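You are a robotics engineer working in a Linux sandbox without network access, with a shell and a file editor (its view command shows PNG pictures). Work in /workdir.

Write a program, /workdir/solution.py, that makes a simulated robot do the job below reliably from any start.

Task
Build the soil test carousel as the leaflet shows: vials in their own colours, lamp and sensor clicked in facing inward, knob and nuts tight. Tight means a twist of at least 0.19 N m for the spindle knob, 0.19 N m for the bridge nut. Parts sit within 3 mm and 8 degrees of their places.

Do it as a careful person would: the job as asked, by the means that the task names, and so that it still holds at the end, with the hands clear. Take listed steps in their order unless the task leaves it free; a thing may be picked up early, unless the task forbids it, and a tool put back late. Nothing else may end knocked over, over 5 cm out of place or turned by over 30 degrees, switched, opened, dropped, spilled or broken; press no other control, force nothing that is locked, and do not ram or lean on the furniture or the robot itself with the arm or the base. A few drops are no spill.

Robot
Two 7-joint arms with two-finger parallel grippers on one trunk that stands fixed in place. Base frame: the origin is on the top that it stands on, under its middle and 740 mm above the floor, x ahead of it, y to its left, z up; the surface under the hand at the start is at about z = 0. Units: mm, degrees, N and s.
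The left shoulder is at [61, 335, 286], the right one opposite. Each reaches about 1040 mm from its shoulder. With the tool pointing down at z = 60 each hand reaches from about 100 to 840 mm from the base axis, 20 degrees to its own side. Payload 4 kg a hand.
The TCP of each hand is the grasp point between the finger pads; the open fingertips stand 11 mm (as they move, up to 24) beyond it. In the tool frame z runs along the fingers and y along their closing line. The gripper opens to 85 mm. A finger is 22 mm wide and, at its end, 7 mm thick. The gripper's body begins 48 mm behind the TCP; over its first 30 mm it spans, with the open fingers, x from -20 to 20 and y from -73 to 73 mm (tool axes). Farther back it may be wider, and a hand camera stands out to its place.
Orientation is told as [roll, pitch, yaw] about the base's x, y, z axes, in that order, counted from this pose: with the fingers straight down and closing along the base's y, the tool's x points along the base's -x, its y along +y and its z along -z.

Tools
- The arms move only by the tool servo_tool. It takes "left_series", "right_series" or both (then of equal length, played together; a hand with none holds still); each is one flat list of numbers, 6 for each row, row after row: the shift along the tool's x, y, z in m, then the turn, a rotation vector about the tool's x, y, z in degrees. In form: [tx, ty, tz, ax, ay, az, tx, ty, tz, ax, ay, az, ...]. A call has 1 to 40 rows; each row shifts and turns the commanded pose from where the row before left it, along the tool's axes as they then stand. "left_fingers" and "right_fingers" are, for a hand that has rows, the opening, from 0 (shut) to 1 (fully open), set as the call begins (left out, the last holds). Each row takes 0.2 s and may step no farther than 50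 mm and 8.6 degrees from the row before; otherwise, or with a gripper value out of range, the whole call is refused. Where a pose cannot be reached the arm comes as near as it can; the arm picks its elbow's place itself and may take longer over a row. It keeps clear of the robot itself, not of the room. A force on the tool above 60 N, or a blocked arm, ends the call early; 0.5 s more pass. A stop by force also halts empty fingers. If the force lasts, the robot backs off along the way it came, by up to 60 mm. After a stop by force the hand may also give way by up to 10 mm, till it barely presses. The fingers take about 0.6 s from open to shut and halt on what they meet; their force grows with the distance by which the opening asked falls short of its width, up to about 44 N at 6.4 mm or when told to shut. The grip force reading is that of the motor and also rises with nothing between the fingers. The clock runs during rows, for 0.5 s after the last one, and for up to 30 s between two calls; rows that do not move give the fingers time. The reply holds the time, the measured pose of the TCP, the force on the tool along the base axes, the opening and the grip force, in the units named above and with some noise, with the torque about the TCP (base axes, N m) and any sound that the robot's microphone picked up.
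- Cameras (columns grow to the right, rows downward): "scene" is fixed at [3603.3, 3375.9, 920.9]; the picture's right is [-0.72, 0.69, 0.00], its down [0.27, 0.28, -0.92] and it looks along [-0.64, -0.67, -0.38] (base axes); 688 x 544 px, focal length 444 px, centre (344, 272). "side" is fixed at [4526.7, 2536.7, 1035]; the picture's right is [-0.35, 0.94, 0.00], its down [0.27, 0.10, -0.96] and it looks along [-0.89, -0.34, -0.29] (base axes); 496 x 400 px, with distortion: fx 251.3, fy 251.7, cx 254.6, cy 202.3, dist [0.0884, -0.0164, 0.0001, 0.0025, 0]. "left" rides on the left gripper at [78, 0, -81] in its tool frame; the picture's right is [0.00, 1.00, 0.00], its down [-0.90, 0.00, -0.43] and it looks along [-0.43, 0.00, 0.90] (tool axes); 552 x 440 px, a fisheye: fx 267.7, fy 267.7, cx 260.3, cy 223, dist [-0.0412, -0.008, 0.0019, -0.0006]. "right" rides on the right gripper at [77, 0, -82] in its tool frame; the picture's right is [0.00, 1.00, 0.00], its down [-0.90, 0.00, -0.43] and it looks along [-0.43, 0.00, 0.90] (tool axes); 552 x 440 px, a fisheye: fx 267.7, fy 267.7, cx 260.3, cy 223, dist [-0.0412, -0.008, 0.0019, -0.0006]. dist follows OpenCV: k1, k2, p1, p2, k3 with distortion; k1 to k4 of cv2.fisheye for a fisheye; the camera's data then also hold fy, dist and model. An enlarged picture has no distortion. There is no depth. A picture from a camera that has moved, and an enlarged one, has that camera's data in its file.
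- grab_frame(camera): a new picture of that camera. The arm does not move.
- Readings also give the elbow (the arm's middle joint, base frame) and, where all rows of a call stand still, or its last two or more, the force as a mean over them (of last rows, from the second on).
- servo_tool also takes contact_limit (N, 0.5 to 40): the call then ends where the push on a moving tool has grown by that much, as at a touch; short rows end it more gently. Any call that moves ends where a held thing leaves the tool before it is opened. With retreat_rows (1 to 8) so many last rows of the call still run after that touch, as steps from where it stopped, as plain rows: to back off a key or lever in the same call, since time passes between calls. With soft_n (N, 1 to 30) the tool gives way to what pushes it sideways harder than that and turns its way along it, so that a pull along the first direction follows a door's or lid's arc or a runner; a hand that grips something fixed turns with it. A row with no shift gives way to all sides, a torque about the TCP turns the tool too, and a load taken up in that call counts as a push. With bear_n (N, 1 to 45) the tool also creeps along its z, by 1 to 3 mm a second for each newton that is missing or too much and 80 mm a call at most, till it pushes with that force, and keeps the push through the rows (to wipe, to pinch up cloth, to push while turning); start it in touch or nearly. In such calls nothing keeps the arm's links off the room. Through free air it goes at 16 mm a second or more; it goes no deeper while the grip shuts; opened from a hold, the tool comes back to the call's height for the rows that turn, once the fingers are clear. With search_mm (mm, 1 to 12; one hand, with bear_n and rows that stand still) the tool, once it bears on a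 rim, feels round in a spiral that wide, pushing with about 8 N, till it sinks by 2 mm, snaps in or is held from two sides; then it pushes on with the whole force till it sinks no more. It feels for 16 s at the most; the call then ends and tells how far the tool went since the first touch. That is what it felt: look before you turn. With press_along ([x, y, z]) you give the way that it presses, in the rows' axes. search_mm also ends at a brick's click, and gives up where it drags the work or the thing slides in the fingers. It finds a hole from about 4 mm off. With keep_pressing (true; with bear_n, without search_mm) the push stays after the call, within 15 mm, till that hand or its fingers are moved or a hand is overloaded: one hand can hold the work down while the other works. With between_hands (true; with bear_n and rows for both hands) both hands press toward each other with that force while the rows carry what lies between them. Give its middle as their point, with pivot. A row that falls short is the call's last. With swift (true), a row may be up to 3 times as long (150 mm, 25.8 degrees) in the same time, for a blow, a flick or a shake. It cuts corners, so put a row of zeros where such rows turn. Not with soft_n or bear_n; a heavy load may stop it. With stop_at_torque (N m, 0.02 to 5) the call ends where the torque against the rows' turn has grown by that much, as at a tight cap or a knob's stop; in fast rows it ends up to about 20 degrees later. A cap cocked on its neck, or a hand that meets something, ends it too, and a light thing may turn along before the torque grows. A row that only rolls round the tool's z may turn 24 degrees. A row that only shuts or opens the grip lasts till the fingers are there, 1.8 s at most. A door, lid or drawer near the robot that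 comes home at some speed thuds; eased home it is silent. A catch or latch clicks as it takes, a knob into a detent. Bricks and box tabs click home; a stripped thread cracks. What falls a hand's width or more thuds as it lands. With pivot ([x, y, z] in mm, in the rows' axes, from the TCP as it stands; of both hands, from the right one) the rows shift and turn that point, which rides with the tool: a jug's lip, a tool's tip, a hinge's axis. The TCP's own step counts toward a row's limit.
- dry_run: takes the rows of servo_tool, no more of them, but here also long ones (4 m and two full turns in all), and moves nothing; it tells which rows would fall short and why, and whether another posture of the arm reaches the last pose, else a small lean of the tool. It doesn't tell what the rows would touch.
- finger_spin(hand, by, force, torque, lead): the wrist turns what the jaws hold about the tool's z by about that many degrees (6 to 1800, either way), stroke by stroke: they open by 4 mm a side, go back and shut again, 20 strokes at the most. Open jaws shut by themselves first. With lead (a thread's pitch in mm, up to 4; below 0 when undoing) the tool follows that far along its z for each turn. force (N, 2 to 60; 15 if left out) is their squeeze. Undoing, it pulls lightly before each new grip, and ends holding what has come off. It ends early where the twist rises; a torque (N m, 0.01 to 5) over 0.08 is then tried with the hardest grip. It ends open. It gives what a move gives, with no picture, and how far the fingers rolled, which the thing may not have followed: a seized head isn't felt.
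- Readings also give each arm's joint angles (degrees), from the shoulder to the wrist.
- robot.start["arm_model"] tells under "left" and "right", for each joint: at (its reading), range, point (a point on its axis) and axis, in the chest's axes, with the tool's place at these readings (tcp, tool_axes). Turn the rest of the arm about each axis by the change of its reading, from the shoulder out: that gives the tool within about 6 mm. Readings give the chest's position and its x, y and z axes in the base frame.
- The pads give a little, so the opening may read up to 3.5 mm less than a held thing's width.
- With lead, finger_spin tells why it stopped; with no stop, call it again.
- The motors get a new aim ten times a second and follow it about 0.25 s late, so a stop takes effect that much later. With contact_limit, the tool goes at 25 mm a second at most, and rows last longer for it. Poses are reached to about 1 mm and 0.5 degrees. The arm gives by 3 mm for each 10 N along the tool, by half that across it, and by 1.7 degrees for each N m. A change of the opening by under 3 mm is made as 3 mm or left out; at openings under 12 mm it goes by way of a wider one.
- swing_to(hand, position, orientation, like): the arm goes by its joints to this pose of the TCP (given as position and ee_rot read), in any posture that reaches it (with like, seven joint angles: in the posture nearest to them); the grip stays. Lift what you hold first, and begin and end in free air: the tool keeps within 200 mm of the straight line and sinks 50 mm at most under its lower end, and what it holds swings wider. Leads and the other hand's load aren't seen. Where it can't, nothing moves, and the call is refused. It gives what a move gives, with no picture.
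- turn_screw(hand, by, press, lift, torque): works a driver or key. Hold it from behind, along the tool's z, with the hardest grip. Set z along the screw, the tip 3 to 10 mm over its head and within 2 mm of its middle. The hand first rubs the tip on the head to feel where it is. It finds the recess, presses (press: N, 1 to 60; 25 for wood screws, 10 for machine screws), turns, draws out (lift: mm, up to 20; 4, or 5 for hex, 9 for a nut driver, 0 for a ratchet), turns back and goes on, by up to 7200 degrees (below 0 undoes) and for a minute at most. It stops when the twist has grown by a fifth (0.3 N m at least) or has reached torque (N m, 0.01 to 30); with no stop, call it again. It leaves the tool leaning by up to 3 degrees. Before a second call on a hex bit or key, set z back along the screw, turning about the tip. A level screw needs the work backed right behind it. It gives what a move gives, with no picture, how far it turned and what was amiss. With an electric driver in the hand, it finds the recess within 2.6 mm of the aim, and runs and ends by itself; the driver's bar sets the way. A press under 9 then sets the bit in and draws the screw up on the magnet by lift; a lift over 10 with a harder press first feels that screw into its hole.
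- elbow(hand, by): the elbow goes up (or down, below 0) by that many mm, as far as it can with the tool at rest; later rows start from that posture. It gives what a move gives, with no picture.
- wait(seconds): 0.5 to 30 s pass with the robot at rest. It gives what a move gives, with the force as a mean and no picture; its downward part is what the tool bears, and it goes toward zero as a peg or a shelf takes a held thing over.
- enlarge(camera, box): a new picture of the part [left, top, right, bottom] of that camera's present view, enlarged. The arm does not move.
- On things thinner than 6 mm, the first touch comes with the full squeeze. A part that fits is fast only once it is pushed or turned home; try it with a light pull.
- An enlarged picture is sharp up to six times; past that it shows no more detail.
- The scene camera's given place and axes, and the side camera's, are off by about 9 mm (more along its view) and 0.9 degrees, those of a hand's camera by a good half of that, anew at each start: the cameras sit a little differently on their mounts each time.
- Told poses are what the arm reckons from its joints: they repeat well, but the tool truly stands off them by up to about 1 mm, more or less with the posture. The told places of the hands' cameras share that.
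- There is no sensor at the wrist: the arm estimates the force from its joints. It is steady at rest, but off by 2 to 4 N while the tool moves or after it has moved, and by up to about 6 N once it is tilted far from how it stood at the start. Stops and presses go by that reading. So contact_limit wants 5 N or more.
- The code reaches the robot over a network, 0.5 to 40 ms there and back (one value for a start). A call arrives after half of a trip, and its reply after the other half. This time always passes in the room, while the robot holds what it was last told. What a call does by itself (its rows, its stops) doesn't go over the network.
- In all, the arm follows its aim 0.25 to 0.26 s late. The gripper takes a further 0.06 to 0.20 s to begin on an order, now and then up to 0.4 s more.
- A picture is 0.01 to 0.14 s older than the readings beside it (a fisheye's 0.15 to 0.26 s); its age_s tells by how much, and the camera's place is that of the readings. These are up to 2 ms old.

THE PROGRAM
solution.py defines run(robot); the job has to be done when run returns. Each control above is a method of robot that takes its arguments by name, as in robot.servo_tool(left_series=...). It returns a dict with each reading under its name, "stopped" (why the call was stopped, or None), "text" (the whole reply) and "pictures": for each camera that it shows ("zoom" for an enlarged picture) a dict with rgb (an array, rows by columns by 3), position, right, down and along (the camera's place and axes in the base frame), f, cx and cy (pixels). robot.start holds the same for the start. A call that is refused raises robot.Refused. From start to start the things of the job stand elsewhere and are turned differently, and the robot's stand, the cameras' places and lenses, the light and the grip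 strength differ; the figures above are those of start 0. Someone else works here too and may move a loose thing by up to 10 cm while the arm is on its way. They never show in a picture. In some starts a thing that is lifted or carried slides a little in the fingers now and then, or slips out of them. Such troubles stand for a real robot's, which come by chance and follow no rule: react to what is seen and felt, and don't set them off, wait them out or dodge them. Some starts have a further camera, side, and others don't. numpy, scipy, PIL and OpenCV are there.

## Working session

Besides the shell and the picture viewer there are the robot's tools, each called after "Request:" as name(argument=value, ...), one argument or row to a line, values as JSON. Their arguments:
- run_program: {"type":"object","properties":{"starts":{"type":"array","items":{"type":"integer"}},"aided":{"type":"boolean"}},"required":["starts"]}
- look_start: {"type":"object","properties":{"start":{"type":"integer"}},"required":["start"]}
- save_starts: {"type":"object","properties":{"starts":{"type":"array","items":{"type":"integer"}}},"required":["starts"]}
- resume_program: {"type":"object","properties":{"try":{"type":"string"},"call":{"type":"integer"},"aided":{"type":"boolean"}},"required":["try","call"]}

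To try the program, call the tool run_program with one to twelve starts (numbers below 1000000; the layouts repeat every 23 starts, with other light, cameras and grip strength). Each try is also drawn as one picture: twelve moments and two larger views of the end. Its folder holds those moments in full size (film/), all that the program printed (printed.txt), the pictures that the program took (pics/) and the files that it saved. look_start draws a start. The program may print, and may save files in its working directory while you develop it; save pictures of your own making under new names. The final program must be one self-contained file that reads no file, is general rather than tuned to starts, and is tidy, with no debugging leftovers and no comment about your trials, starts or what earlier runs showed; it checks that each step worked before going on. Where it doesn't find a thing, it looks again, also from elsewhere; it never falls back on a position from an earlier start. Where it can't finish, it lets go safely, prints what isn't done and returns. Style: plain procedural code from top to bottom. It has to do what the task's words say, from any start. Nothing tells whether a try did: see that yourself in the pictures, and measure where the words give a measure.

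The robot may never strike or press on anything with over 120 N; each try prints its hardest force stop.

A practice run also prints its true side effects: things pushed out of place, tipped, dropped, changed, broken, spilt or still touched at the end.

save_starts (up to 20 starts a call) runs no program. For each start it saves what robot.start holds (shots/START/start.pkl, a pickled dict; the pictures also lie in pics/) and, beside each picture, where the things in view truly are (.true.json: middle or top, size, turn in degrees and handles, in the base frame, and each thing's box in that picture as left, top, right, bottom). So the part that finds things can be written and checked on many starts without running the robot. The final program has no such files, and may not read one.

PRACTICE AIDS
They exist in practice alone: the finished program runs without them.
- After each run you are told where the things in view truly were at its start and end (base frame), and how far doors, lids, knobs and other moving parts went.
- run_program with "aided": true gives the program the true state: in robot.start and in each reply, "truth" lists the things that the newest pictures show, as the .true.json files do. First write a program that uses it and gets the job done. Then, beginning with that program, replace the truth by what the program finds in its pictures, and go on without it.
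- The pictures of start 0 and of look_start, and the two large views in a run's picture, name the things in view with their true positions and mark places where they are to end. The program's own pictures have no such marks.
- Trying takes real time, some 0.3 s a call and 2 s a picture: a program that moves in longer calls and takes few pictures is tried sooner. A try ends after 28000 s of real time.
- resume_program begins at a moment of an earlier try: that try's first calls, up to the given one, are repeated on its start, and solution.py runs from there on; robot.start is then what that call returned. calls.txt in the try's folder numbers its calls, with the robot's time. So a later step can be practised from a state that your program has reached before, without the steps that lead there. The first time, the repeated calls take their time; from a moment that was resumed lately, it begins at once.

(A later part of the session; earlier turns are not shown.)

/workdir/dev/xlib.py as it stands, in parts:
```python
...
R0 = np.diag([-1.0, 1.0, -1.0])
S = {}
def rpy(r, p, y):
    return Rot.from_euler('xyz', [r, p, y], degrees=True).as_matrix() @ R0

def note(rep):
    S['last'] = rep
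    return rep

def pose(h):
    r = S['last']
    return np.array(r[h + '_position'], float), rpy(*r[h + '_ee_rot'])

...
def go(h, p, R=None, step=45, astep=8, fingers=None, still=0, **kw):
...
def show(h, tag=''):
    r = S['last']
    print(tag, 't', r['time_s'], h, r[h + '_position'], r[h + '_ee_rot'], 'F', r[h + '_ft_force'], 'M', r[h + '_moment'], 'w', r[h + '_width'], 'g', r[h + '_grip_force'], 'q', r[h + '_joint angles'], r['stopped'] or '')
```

Request:
run_program(
  starts=[6],
)

```text
start 6: the program ran to its end; ended at 10 s after 21 calls; force stops 0; side effects: none; picture: runs/005_start6/film.png
truly, at the start (base frame, mm): spindle bearing middle [654.0, -157.0, 17.0], turned 4.0 degrees; vial carousel middle [413.0, -206.0, 35.0], turned -21.0 degrees; red vial middle [409.0, 260.0, 37.0], turned 157.0 degrees; orange vial middle [470.0, 394.0, 26.0], turned -177.0 degrees; yellow vial middle [520.0, 198.0, 37.0], turned 92.0 degrees; green vial middle [580.0, 318.0, 37.0], turned -115.0 degrees; blue vial middle [417.0, 133.0, 37.0], turned 94.0 degrees; purple vial middle [526.0, 163.0, 37.0], turned -149.0 degrees; long spacer middle [400.0, -315.0, 52.0], turned 90.0 degrees; long spacer middle [400.0, 315.0, 52.0], turned 90.0 degrees; funnel bridge middle [475.0, 228.0, 29.0], turned 90.0 degrees; feed funnel middle [367.0, 158.0, 37.0], turned -178.0 degrees; spindle knob middle [625.0, 6.0, 23.0], turned -46.0 degrees; test lamp middle [649.0, -351.0, 26.0], turned -64.0 degrees; colour sensor middle [616.0, 396.0, 16.0], turned 136.0 degrees; bridge nut middle [601.0, -255.0, 23.0], turned -33.0 degrees
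truly, at the end (base frame, mm): spindle bearing middle [654.0, -157.0, 17.0], turned 4.0 degrees; vial carousel middle [413.0, -206.0, 35.0], turned -21.0 degrees; red vial middle [409.0, 260.0, 37.0], turned 157.0 degrees; orange vial middle [470.0, 394.0, 26.0], turned -177.0 degrees; yellow vial middle [520.0, 198.0, 37.0], turned 92.0 degrees; green vial middle [580.0, 318.0, 37.0], turned -115.0 degrees; blue vial middle [417.0, 133.0, 37.0], turned 94.0 degrees; purple vial middle [526.0, 163.0, 37.0], turned -149.0 degrees; long spacer middle [400.0, -315.0, 52.0], turned 90.0 degrees; long spacer middle [400.0, 315.0, 52.0], turned 90.0 degrees; funnel bridge middle [475.0, 228.0, 29.0], turned 90.0 degrees; feed funnel middle [367.0, 158.0, 37.0], turned -178.0 degrees; spindle knob middle [625.0, 6.0, 23.0], turned -46.0 degrees; test lamp middle [649.0, -351.0, 26.0], turned -64.0 degrees; colour sensor middle [616.0, 396.0, 16.0], turned 136.0 degrees; bridge nut middle [601.0, -255.0, 23.0], turned -33.0 degrees
 t 10.0 right [470.1, 25.3, 261.4] [-0.3, -30.6, -179.3] F [0.3, 0.0, 1.2] M [-0.3, -0.29, 0.14] w 85.3 g 0.1 q [28.9, 58.5, -13.9, 28.6, -7.7, 117.9, -40.4]
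```

```bash
cd /workdir; cat > dev/mont.py <<'E'
import sys
from PIL import Image, ImageDraw
def mont(files,out,cols=4,rot=0,size=None):
    ims=[Image.open(f).convert('RGB') for f in files]
    if rot: ims=[i.rotate(rot) for i in ims]
    if size: ims=[i.resize((size,int(size*i.height/i.width)),Image.LANCZOS) for i in ims]
    w=max(i.width for i in ims);h=max(i.height for i in ims)
    W=Image.new('RGB',(w*cols,h*((len(ims)+cols-1)//cols)))
    for k,(i,f) in enumerate(zip(ims,files)):
        ImageDraw.Draw(i).text((3,3),f.split('/')[-1],fill=(255,255,0))
        W.paste(i,(w*(k%cols),h*(k//cols)))
    W.save(out)
if __name__=='__main__':
    a=sys.argv[1:]
    o=dict(x[2:].split('=') for x in a if x.startswith('--'))
    a=[x for x in a if not x.startswith('--')]
    mont(a[1:],a[0],**{k:int(v) for k,v in o.items()})
E
ls runs/005_start6/pics/*png; python3 dev/mont.py pics/m.png $(ls -r runs/005_start6/pics/*zoom.png | head -8) --rot=180
```

```text
runs/005_start6/pics/000_left.png
runs/005_start6/pics/000_right.png
runs/005_start6/pics/000_scene.png
runs/005_start6/pics/000_side.png
runs/005_start6/pics/006_right.png
runs/005_start6/pics/007_zoom.png
runs/005_start6/pics/008_zoom.png
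runs/005_start6/pics/009_zoom.png
runs/005_start6/pics/010_zoom.png
runs/005_start6/pics/011_zoom.png
runs/005_start6/pics/012_zoom.png
runs/005_start6/pics/013_zoom.png
runs/005_start6/pics/014_zoom.png
runs/005_start6/pics/015_zoom.png
runs/005_start6/pics/016_zoom.png
runs/005_start6/pics/017_zoom.png
runs/005_start6/pics/018_zoom.png
runs/005_start6/pics/019_zoom.png
runs/005_start6/pics/020_zoom.png
runs/005_start6/pics/021_zoom.png
runs/005_start6/pics/022_zoom.png
```

View /workdir/pics/m.png

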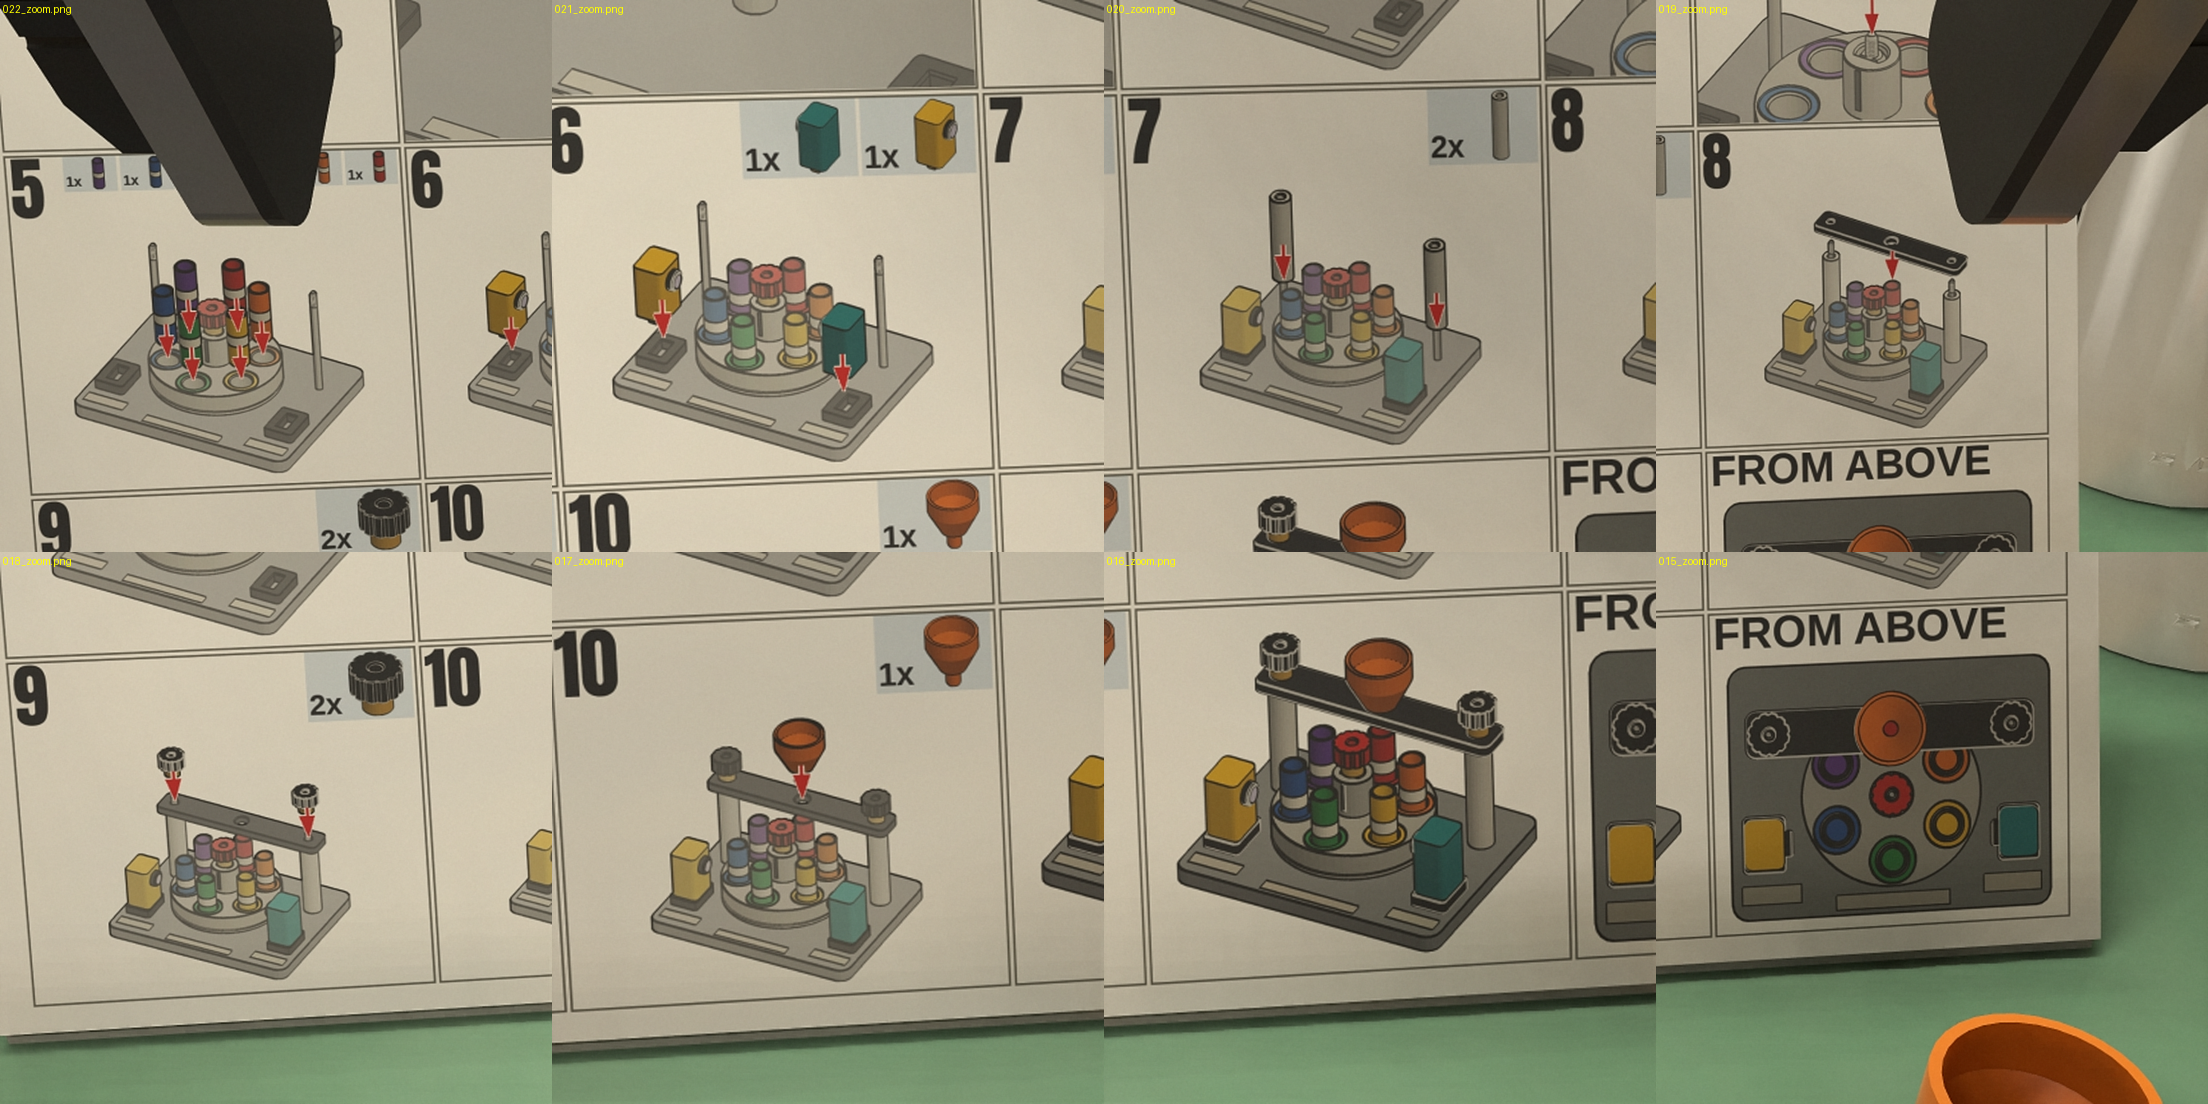

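```bash
cd /workdir && cat >> dev/xlib.py <<'E'

def cam_axes(c):
    return np.array([c['right'], c['down'], c['along']], float)

def project(c, P):
    v = (np.asarray(P, float) - c['position']) @ cam_axes(c).T
    if c.get('model') == 'fisheye':
        r = np.maximum(np.hypot(v[..., 0], v[..., 1]), 1e-9)
        t = np.arctan2(r, v[..., 2])
        k = c['dist']
        s = t * (1 + k[0] * t**2 + k[1] * t**4 + k[2] * t**6 + k[3] * t**8) / r
    else:
        s = 1 / v[..., 2]
    return np.stack([c['cx'] + c['f'] * v[..., 0] * s, c['cy'] + c.get('fy', c['f']) * v[..., 1] * s], -1)

def cam_now(h):
    c = dict(S['robot'].start['pictures'][h])
    st = S['robot'].start
    Ra = rpy(*st[h + '_ee_rot']); pa = np.array(st[h + '_position'])
    p, R = pose(h)
    D = R @ Ra.T
    c['position'] = p + D @ (c['position'] - pa)
    for k in ('right', 'down', 'along'):
        c[k] = D @ c[k]
    return c

def zoom(h, P, half):
    c = cam_now(h)
    u = project(c, P)
    r = c['f'] * half / np.linalg.norm(np.array(P) - c['position'])
    box = [max(0, u[0] - r), max(0, u[1] - r), min(552, u[0] + r), min(440, u[1] + r)]
    try:
        rep = S['robot'].enlarge(camera=h, box=[int(round(b)) for b in box])
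        return rep
    except S['robot'].Refused as e:
        print('refused', e, box)
E
cat > dev/x3.py <<'E'

def run(robot):
    S['robot'] = robot
    note(robot.start)
    h = 'right'
    go('left', [450, 550, 350])
    r = go(h, [500, -100, 330], rpy(0, 0, -90))
    go(h, [500, 20, 280], rpy(0, 0, -179))
    go(h, [330, 30, 330], rpy(0, -10, -180))
    show(h)
    r = robot.grab_frame(camera=h)
    for y in (-120, -10, 100, 210):
        zoom(h, [190, y, 160], 70)
    go(h, [480, 0, 160], rpy(0, 0, -180))
    show(h)
    r = robot.grab_frame(camera=h)
    zoom(h, [480, 0, 20], 110)
    zoom(h, [500, 0, 40], 45)
    zoom(h, [520, 80, 20], 30)
    zoom(h, [520, -80, 20], 30)
    zoom(h, [450, 80, 80], 60)
    go(h, [430, -200, 130], rpy(0, 0, -180))
    r = robot.grab_frame(camera=h)
    zoom(h, [413, -206, 35], 70)
    zoom(h, [413, -206, 55], 25)
    zoom(h, [400, -315, 55], 60)
    go(h, [600, -280, 100], rpy(0, 0, -180))
    r = robot.grab_frame(camera=h)
    zoom(h, [649, -351, 26], 40)
    zoom(h, [601, -255, 23], 25)
    go(h, [600, -100, 100], rpy(0, 0, -180))
    r = robot.grab_frame(camera=h)
    zoom(h, [654, -157, 17], 25)
    zoom(h, [625, 6, 23], 25)
    go(h, [600, -100, 200], rpy(0, 0, -180))
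    go(h, [440, 150, 170], rpy(0, 0, -180))
    r = robot.grab_frame(camera=h)
    zoom(h, [367, 158, 37], 40)
    zoom(h, [409, 260, 37], 35)
    zoom(h, [475, 228, 29], 100)
    show(h)
E
cat dev/xlib.py dev/x3.py > solution.py
```

```text
(no output)
```

Request:
run_program(
  starts=[6],
)

```text
start 6: the program ran to its end; ended at 23 s after 35 calls; force stops 0; side effects: none; picture: runs/006_start6/film.png
truly, at the start (base frame, mm): spindle bearing middle [654.0, -157.0, 17.0], turned 4.0 degrees; vial carousel middle [413.0, -206.0, 35.0], turned -21.0 degrees; red vial middle [409.0, 260.0, 37.0], turned 157.0 degrees; orange vial middle [470.0, 394.0, 26.0], turned -177.0 degrees; yellow vial middle [520.0, 198.0, 37.0], turned 92.0 degrees; green vial middle [580.0, 318.0, 37.0], turned -115.0 degrees; blue vial middle [417.0, 133.0, 37.0], turned 94.0 degrees; purple vial middle [526.0, 163.0, 37.0], turned -149.0 degrees; long spacer middle [400.0, -315.0, 52.0], turned 90.0 degrees; long spacer middle [400.0, 315.0, 52.0], turned 90.0 degrees; funnel bridge middle [475.0, 228.0, 29.0], turned 90.0 degrees; feed funnel middle [367.0, 158.0, 37.0], turned -178.0 degrees; spindle knob middle [625.0, 6.0, 23.0], turned -46.0 degrees; test lamp middle [649.0, -351.0, 26.0], turned -64.0 degrees; colour sensor middle [616.0, 396.0, 16.0], turned 136.0 degrees; bridge nut middle [601.0, -255.0, 23.0], turned -33.0 degrees
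truly, at the end (base frame, mm): spindle bearing middle [654.0, -157.0, 17.0], turned 4.0 degrees; vial carousel middle [413.0, -206.0, 35.0], turned -21.0 degrees; red vial middle [409.0, 260.0, 37.0], turned 157.0 degrees; orange vial middle [470.0, 394.0, 26.0], turned -177.0 degrees; yellow vial middle [520.0, 198.0, 37.0], turned 92.0 degrees; green vial middle [580.0, 318.0, 37.0], turned -115.0 degrees; blue vial middle [417.0, 133.0, 37.0], turned 94.0 degrees; purple vial middle [526.0, 163.0, 37.0], turned -149.0 degrees; long spacer middle [400.0, -315.0, 52.0], turned 90.0 degrees; long spacer middle [400.0, 315.0, 52.0], turned 90.0 degrees; funnel bridge middle [475.0, 228.0, 29.0], turned 90.0 degrees; feed funnel middle [367.0, 158.0, 37.0], turned -178.0 degrees; spindle knob middle [625.0, 6.0, 23.0], turned -46.0 degrees; test lamp middle [649.0, -351.0, 26.0], turned -64.0 degrees; colour sensor middle [616.0, 396.0, 16.0], turned 136.0 degrees; bridge nut middle [601.0, -255.0, 23.0], turned -33.0 degrees
 t 10.2 right [329.7, 29.4, 330.9] [-0.2, -9.9, -179.9] F [0.1, 1.0, -0.5] M [-0.31, -0.17, -0.05] w 85.3 g 0.0 q [45.5, 24.0, -3.8, 72.5, -6.0, 90.0, -48.6] 
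 t 11.9 right [480.6, -0.6, 159.0] [0.0, -0.5, -180.0] F [-1.3, 1.0, -1.4] M [-0.08, -0.18, -0.05] w 85.3 g 0.1 q [37.6, 38.1, -0.1, 80.1, -0.3, 62.2, -37.6] 
 t 22.5 right [441.6, 149.4, 171.6] [0.1, 0.1, 180.0] F [-2.8, 1.1, -0.9] M [0.01, -0.46, 0.01] w 85.3 g 0.0 q [52.1, 47.6, 1.5, 58.6, -1.0, 73.8, -50.8]
```

```bash
cd /workdir; f=($(ls runs/006_start6/pics/*png | tail -n +5)); echo ${#f[@]}; python3 dev/mont.py pics/m.png ${f[@]:0:12} --rot=180;  python3 dev/mont.py pics/m2.png ${f[@]:12:12} --rot=180
```

```text
25
```

View /workdir/pics/m.png

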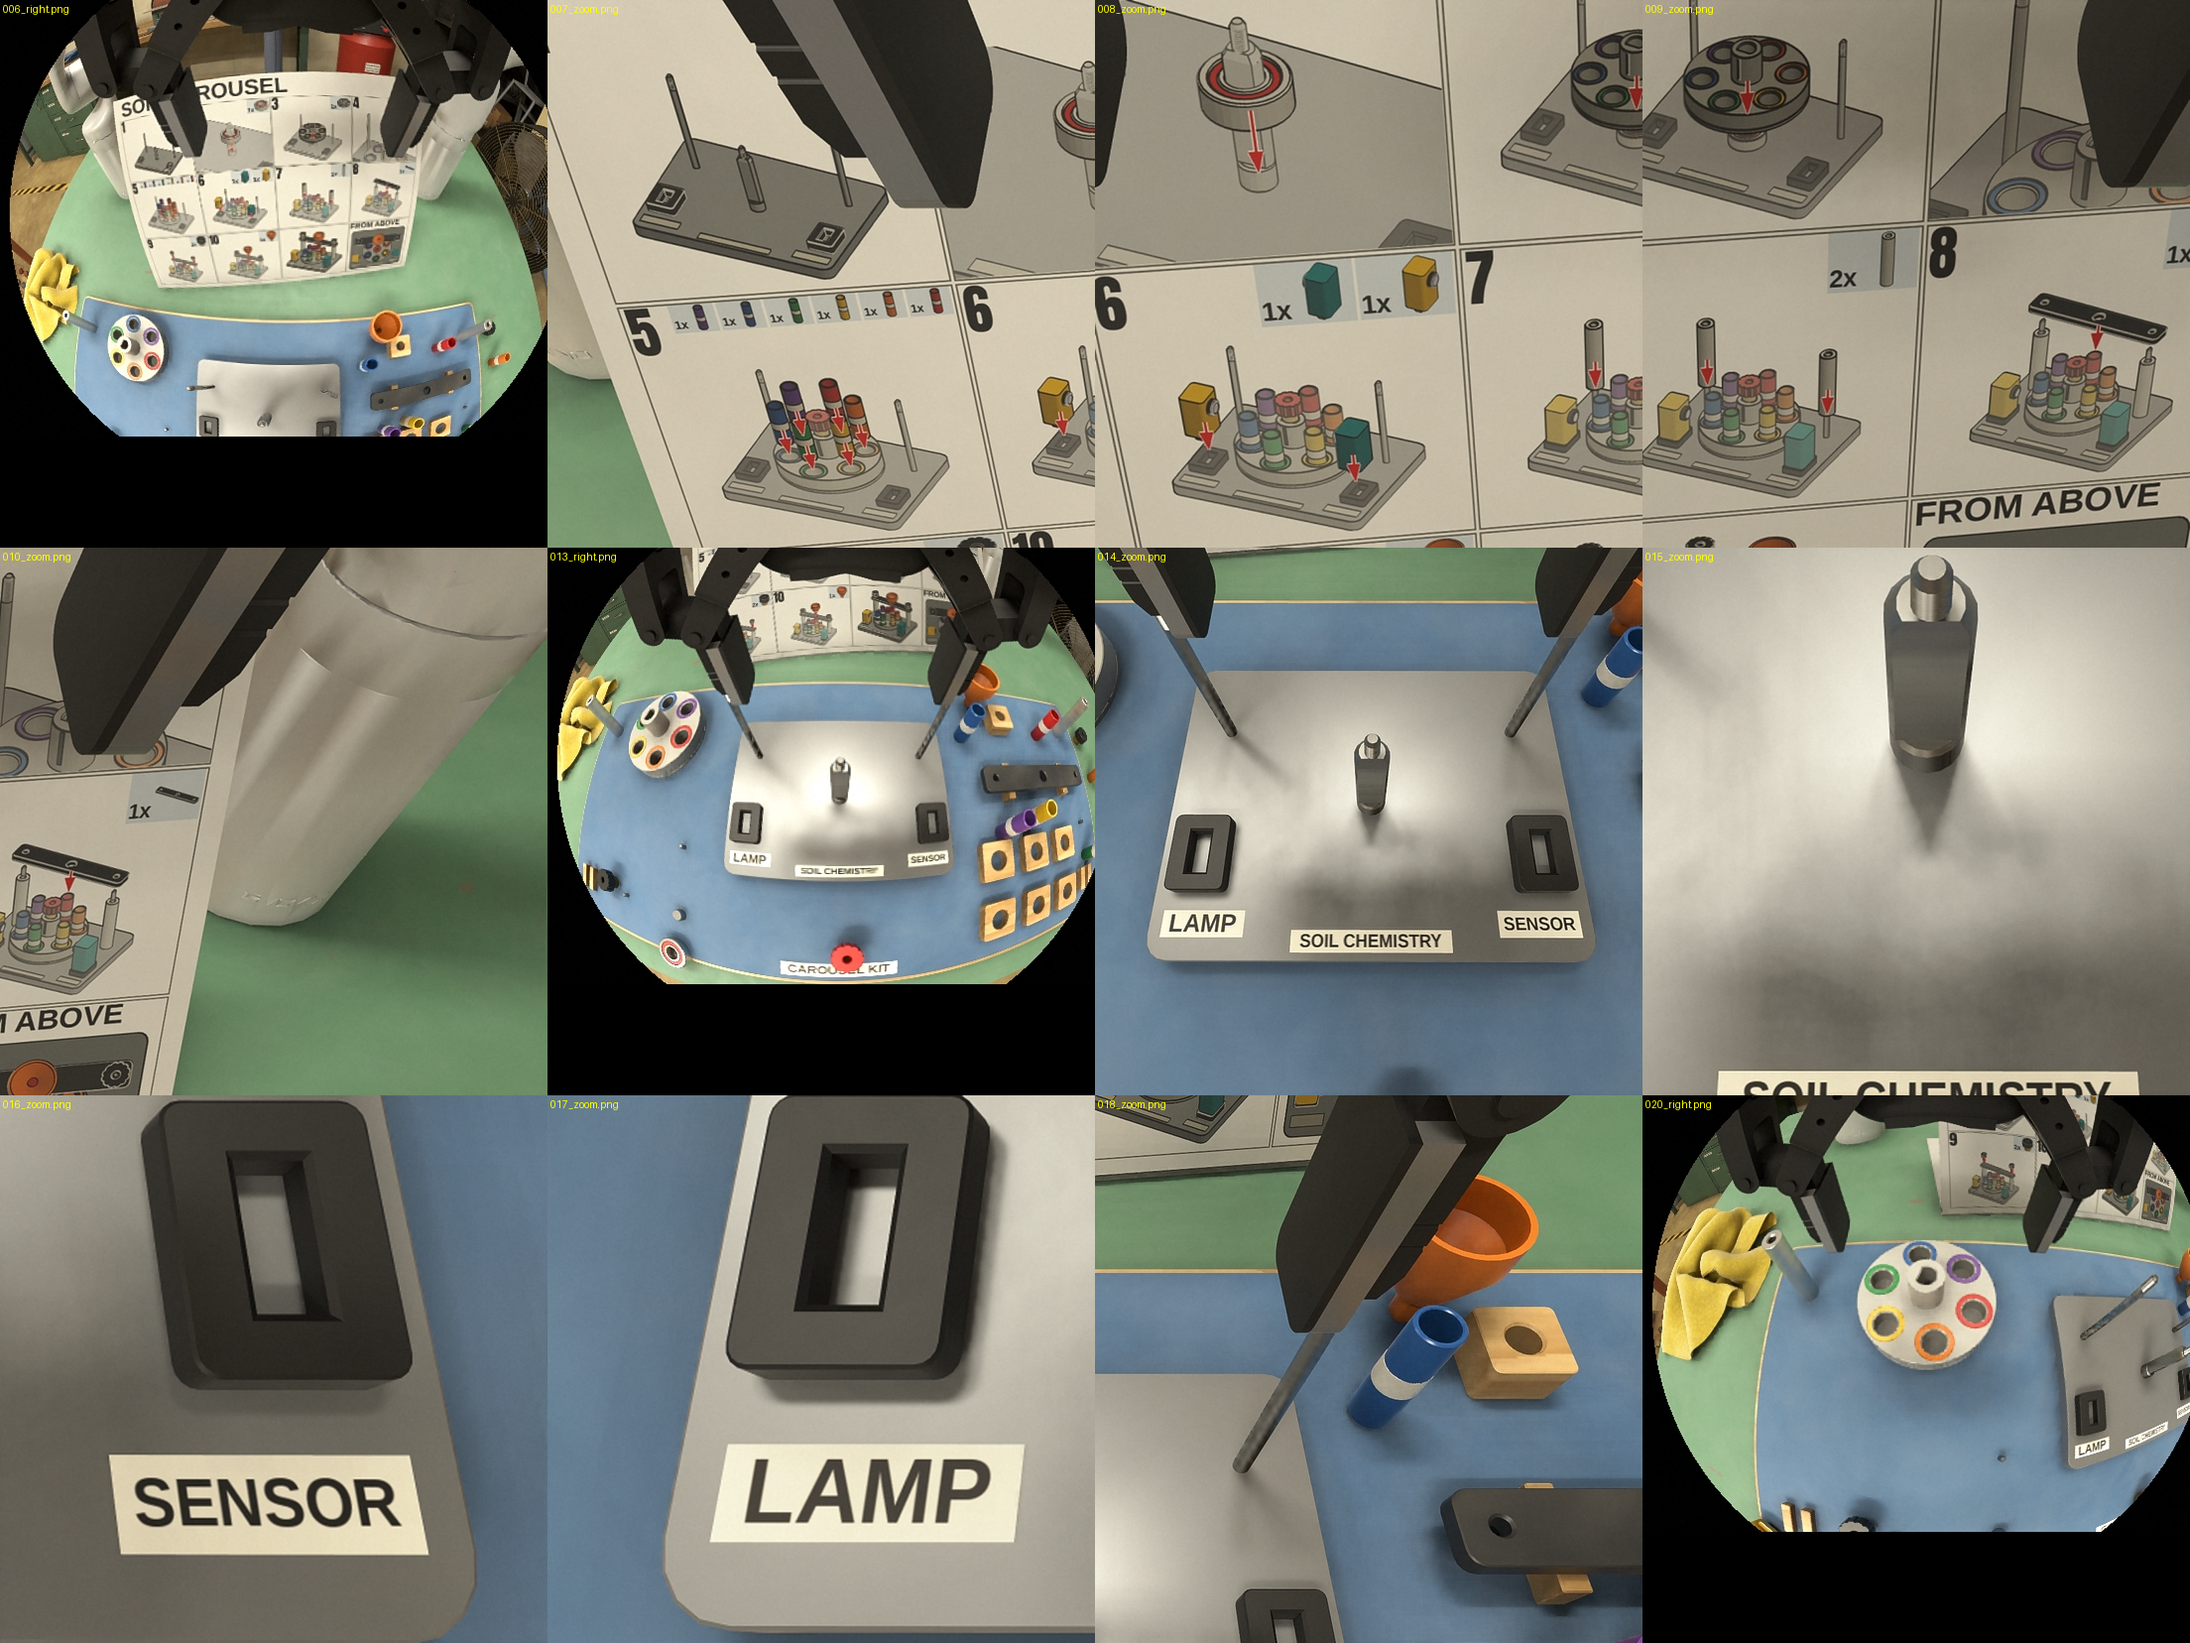

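View /workdir/pics/m2.png

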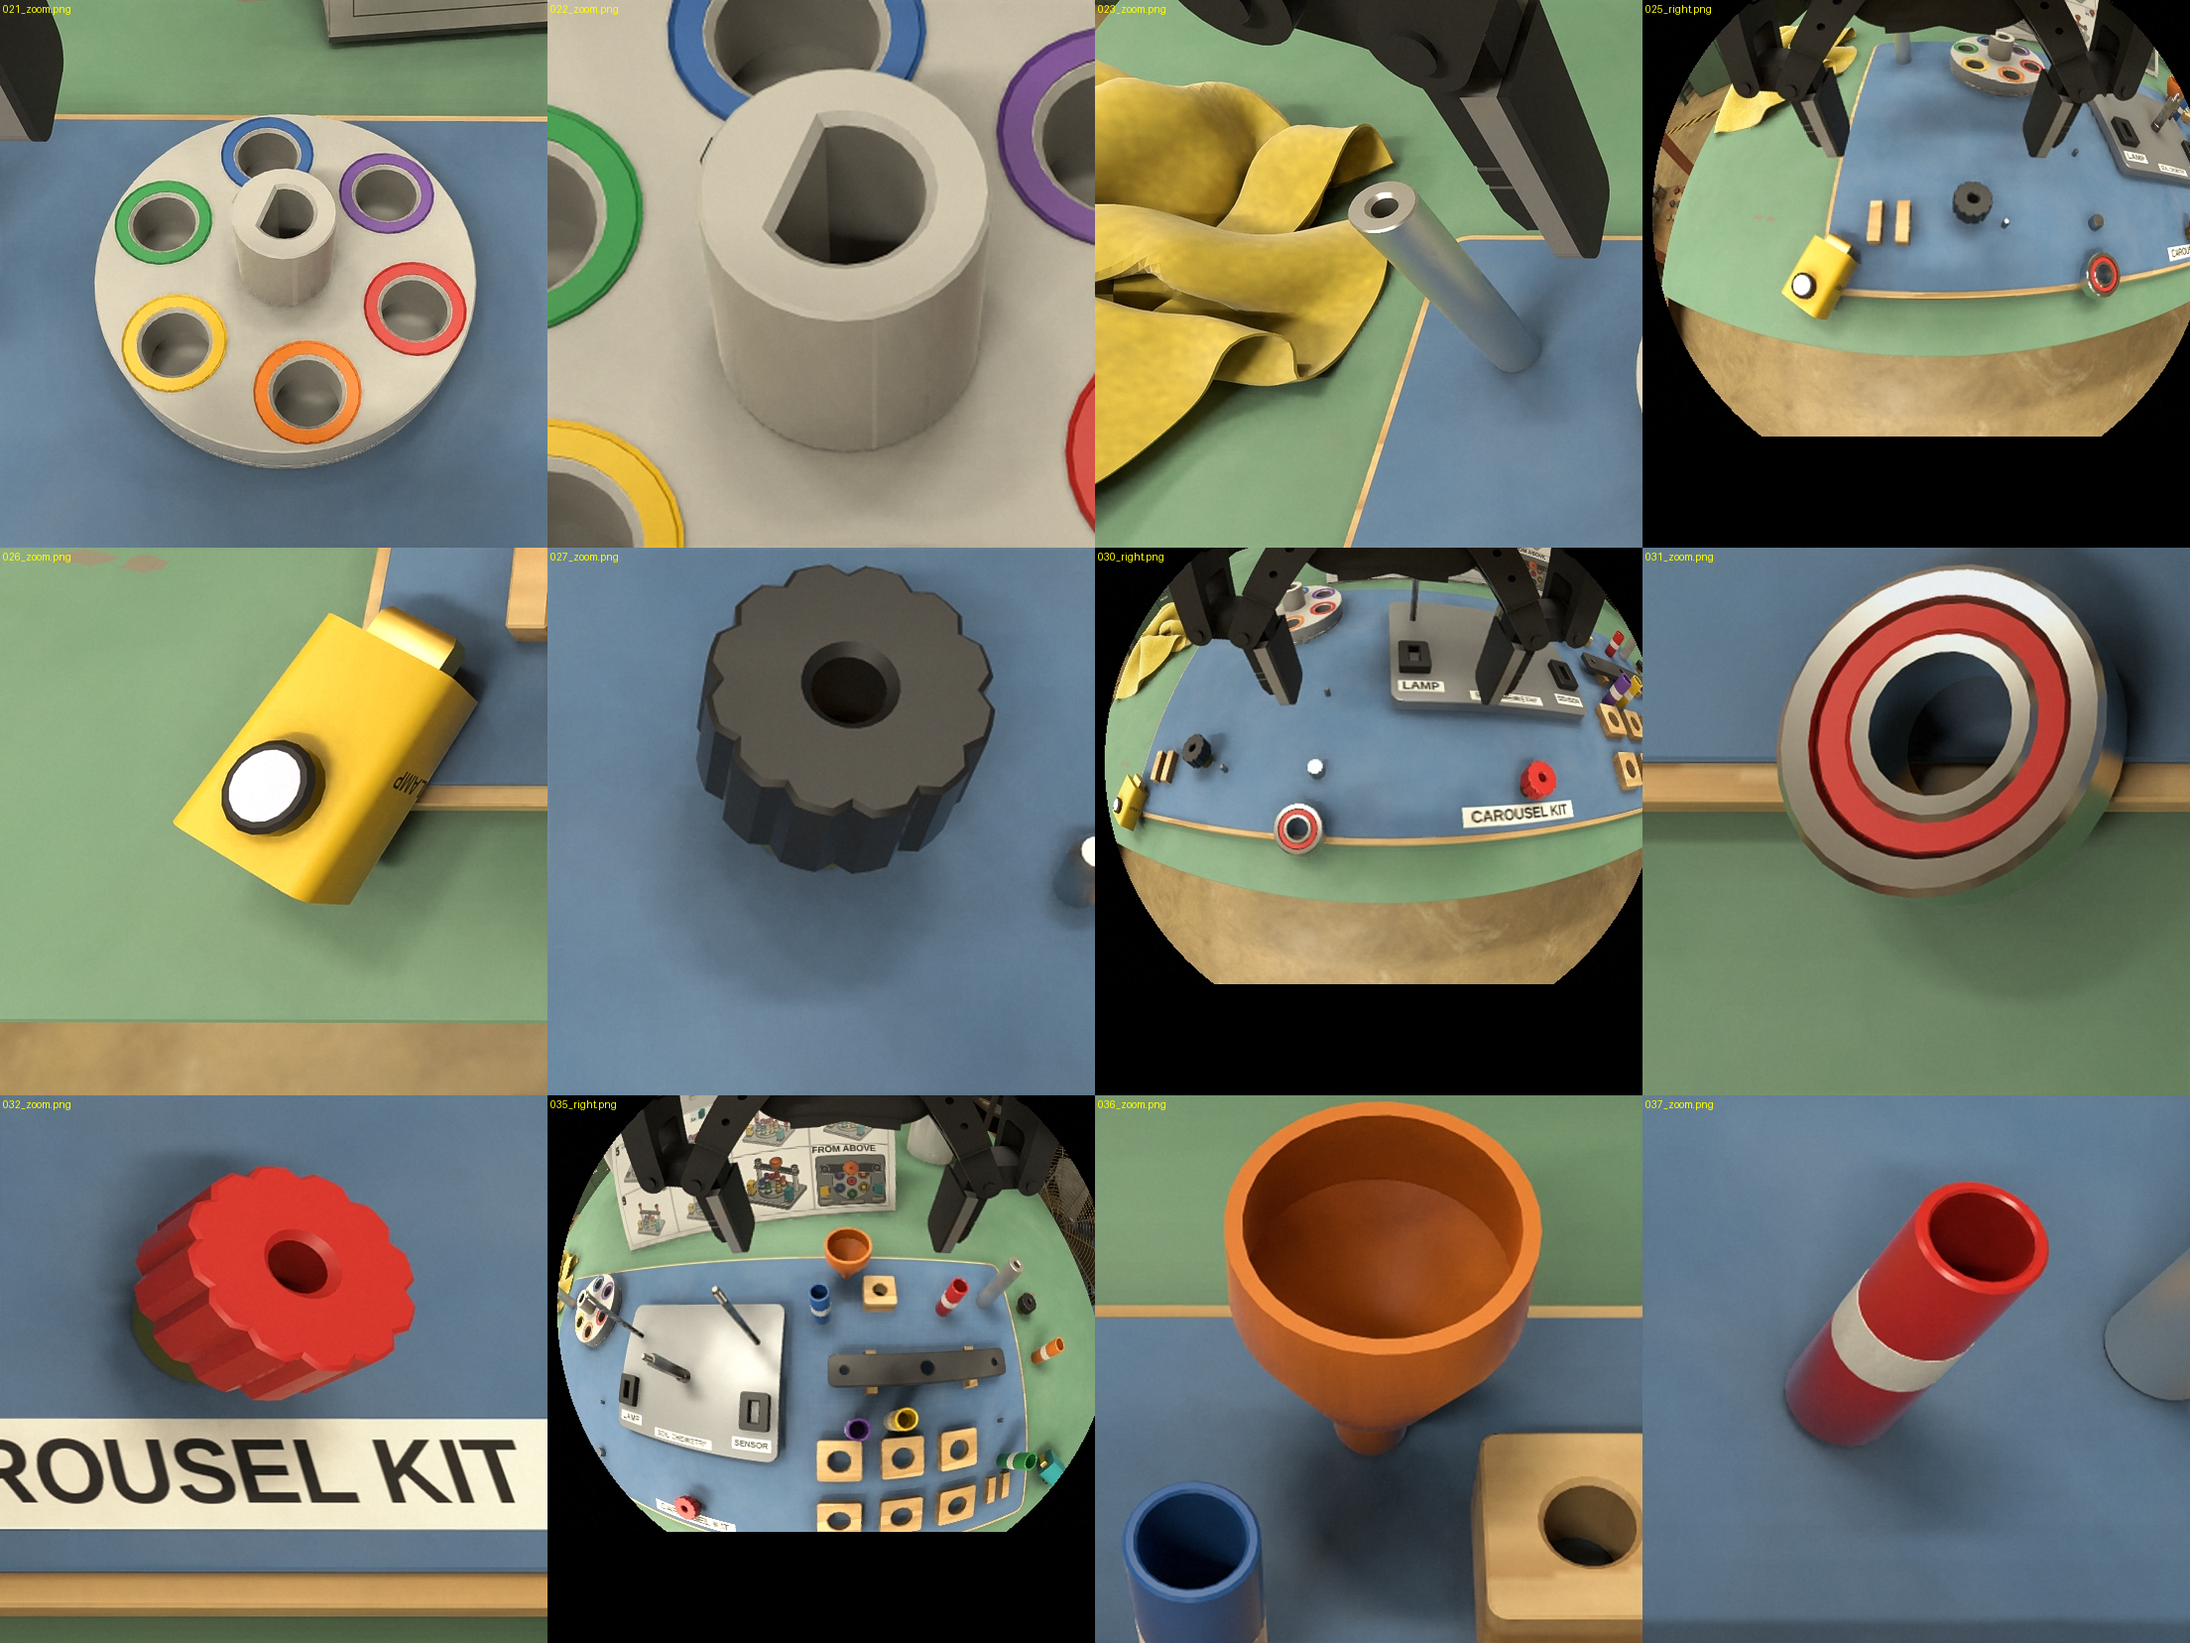

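```bash
cd /workdir && cat >> dev/xlib.py <<'E'

SH = {'left': np.array([60., 330, 286]), 'right': np.array([60., -330, 286])}

def split(h, p, R):
    a = R[:, 2]
    ax = np.cross([0, 0, -1.], a)
    n = np.linalg.norm(ax)
    lean = ax / max(n, 1e-9) * math.atan2(n, -a[2])
    x = Rot.from_rotvec(-lean).apply(R[:, 0])
    w = p - 310 * a - SH[h]
    az = math.atan2(w[1], w[0])
    return lean, az + (math.atan2(x[1], x[0]) - az + math.pi) % (2 * math.pi) - math.pi

def tool(heading, lean=(0, 0, 0)):
    return Rot.from_rotvec(np.array(lean, float)).as_matrix() @ Rot.from_rotvec([0, 0, heading + math.pi]).as_matrix() @ R0

def fly(h, p, R, fingers=None, still=2, h0=None):
    p = np.array(p, float)
    p0, Ra = pose(h)
    l0, y0 = split(h, p0, Ra)
    q7 = S['last'][h + '_joint angles'][6] * (1 if h == 'right' else -1)
    w = p0 - SH[h]
    y0 += 2 * math.pi * round((math.atan2(w[1], w[0]) + math.radians(q7) - y0) / (2 * math.pi))
    l1, y1 = split(h, p, R)
    n = max(1, math.ceil(np.linalg.norm(p - p0) / 45), math.ceil(math.degrees(abs(y1 - y0) + np.linalg.norm(l1 - l0)) / 8))
    rows = []
    pa = p0
    for i in range(1, n + 1):
        t = i / n
        pb, Rb = p0 + (p - p0) * t, tool(y0 + (y1 - y0) * t, l0 + (l1 - l0) * t)
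        rows.append(list(Ra.T @ (pb - pa) / 1000) + list(Rot.from_matrix(Ra.T @ Rb).as_rotvec(degrees=True)))
        pa, Ra = pb, Rb
    rows += [[0] * 6] * still
    while rows:
        a = {h + '_series': [float(v) for r in rows[:40] for v in r]}
        if fingers is not None:
            a[h + '_fingers'] = fingers / 85
        rep = note(S['robot'].servo_tool(**a))
        rows = rows[40:]
        if rep['stopped']:
            print('stopped', rep['stopped'])
            break
    return rep

LOG = []
def keep(h, rep, tag):
    if rep is None: return
    c = dict(list(rep['pictures'].values())[0])
    c['rgb'] = cv2.imencode('.png', c['rgb'])[1]
    c.update(hand=h, tag=tag, pose=pose(h), width=S['last'][h + '_width'], q=S['last'][h + '_joint angles'])
    LOG.append(c)
def frame(h, tag):
    keep(h, S['robot'].grab_frame(camera=h), tag)
def zm(h, P, half, tag):
    keep(h, zoom(h, P, half), tag)
def dump():
    pickle.dump(LOG, open('log.pkl', 'wb'))
E
cat > dev/x4.py <<'E'

def run(robot):
    S['robot'] = robot
    note(robot.start)
    t0 = time.time()
    h = 'right'
    fly('left', [400, 520, 330], tool(1.5))
    show('left')
    r = math.radians
    for hd, z in ((150, 180), (90, 180), (0, 180), (-90, 180)):
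        fly(h, [490, 0, z], tool(r(hd)))
        show(h, f'cal {hd}')
        frame(h, 'cal')
        zm(h, [490, 0, 21], 120, 'cal')
        zm(h, [495, 0, 60], 50, 'spindle')
        zm(h, [530, -78, 25], 35, 'socket')
        zm(h, [530, 78, 25], 35, 'socket')
    print('real', time.time() - t0)
    for k in range(4):
        go(h, [490, 0, 160], tool(r(-90)), still=1)
        show(h, 'corr')
    for k in range(6):
        note(robot.servo_tool(right_series=[0.0003, 0, 0, 0, 0, 0]))
        show(h, 'tiny')
    for k in range(2):
        note(robot.servo_tool(right_series=[0, 0, 0, 0, 0, 0]))
        show(h, 'zero')
    print('real', time.time() - t0)
    print(robot.dry_run(right_series=[0, 0, -0.1, 0, 0, 0, 0.1, 0, 0, 0, 0, 30])['text'])
    for w in (60, 40, 20, 0, 85):
        go(h, [490, 0, 160], fingers=w, still=4)
        show(h, 'w')
        frame(h, 'fingers')
    fly(h, [620, -60, 150], tool(r(0), [0, r(20), 0]))
    show(h)
    frame(h, 'side')
    zm(h, [490, 0, 50], 110, 'side')
    zm(h, [495, 0, 60], 50, 'side')
    zm(h, [455, -75, 75], 65, 'side')
    fly(h, [520, -200, 150], tool(r(-90), [r(30), 0, 0]))
    show(h)
    frame(h, 'side')
    zm(h, [490, 0, 50], 110, 'side')
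    zm(h, [495, 0, 60], 50, 'side')
    zm(h, [455, -75, 75], 65, 'side')
    print('real', time.time() - t0)
    dump()
E
cat dev/xlib.py dev/x4.py > solution.py
```

```text
(no output)
```

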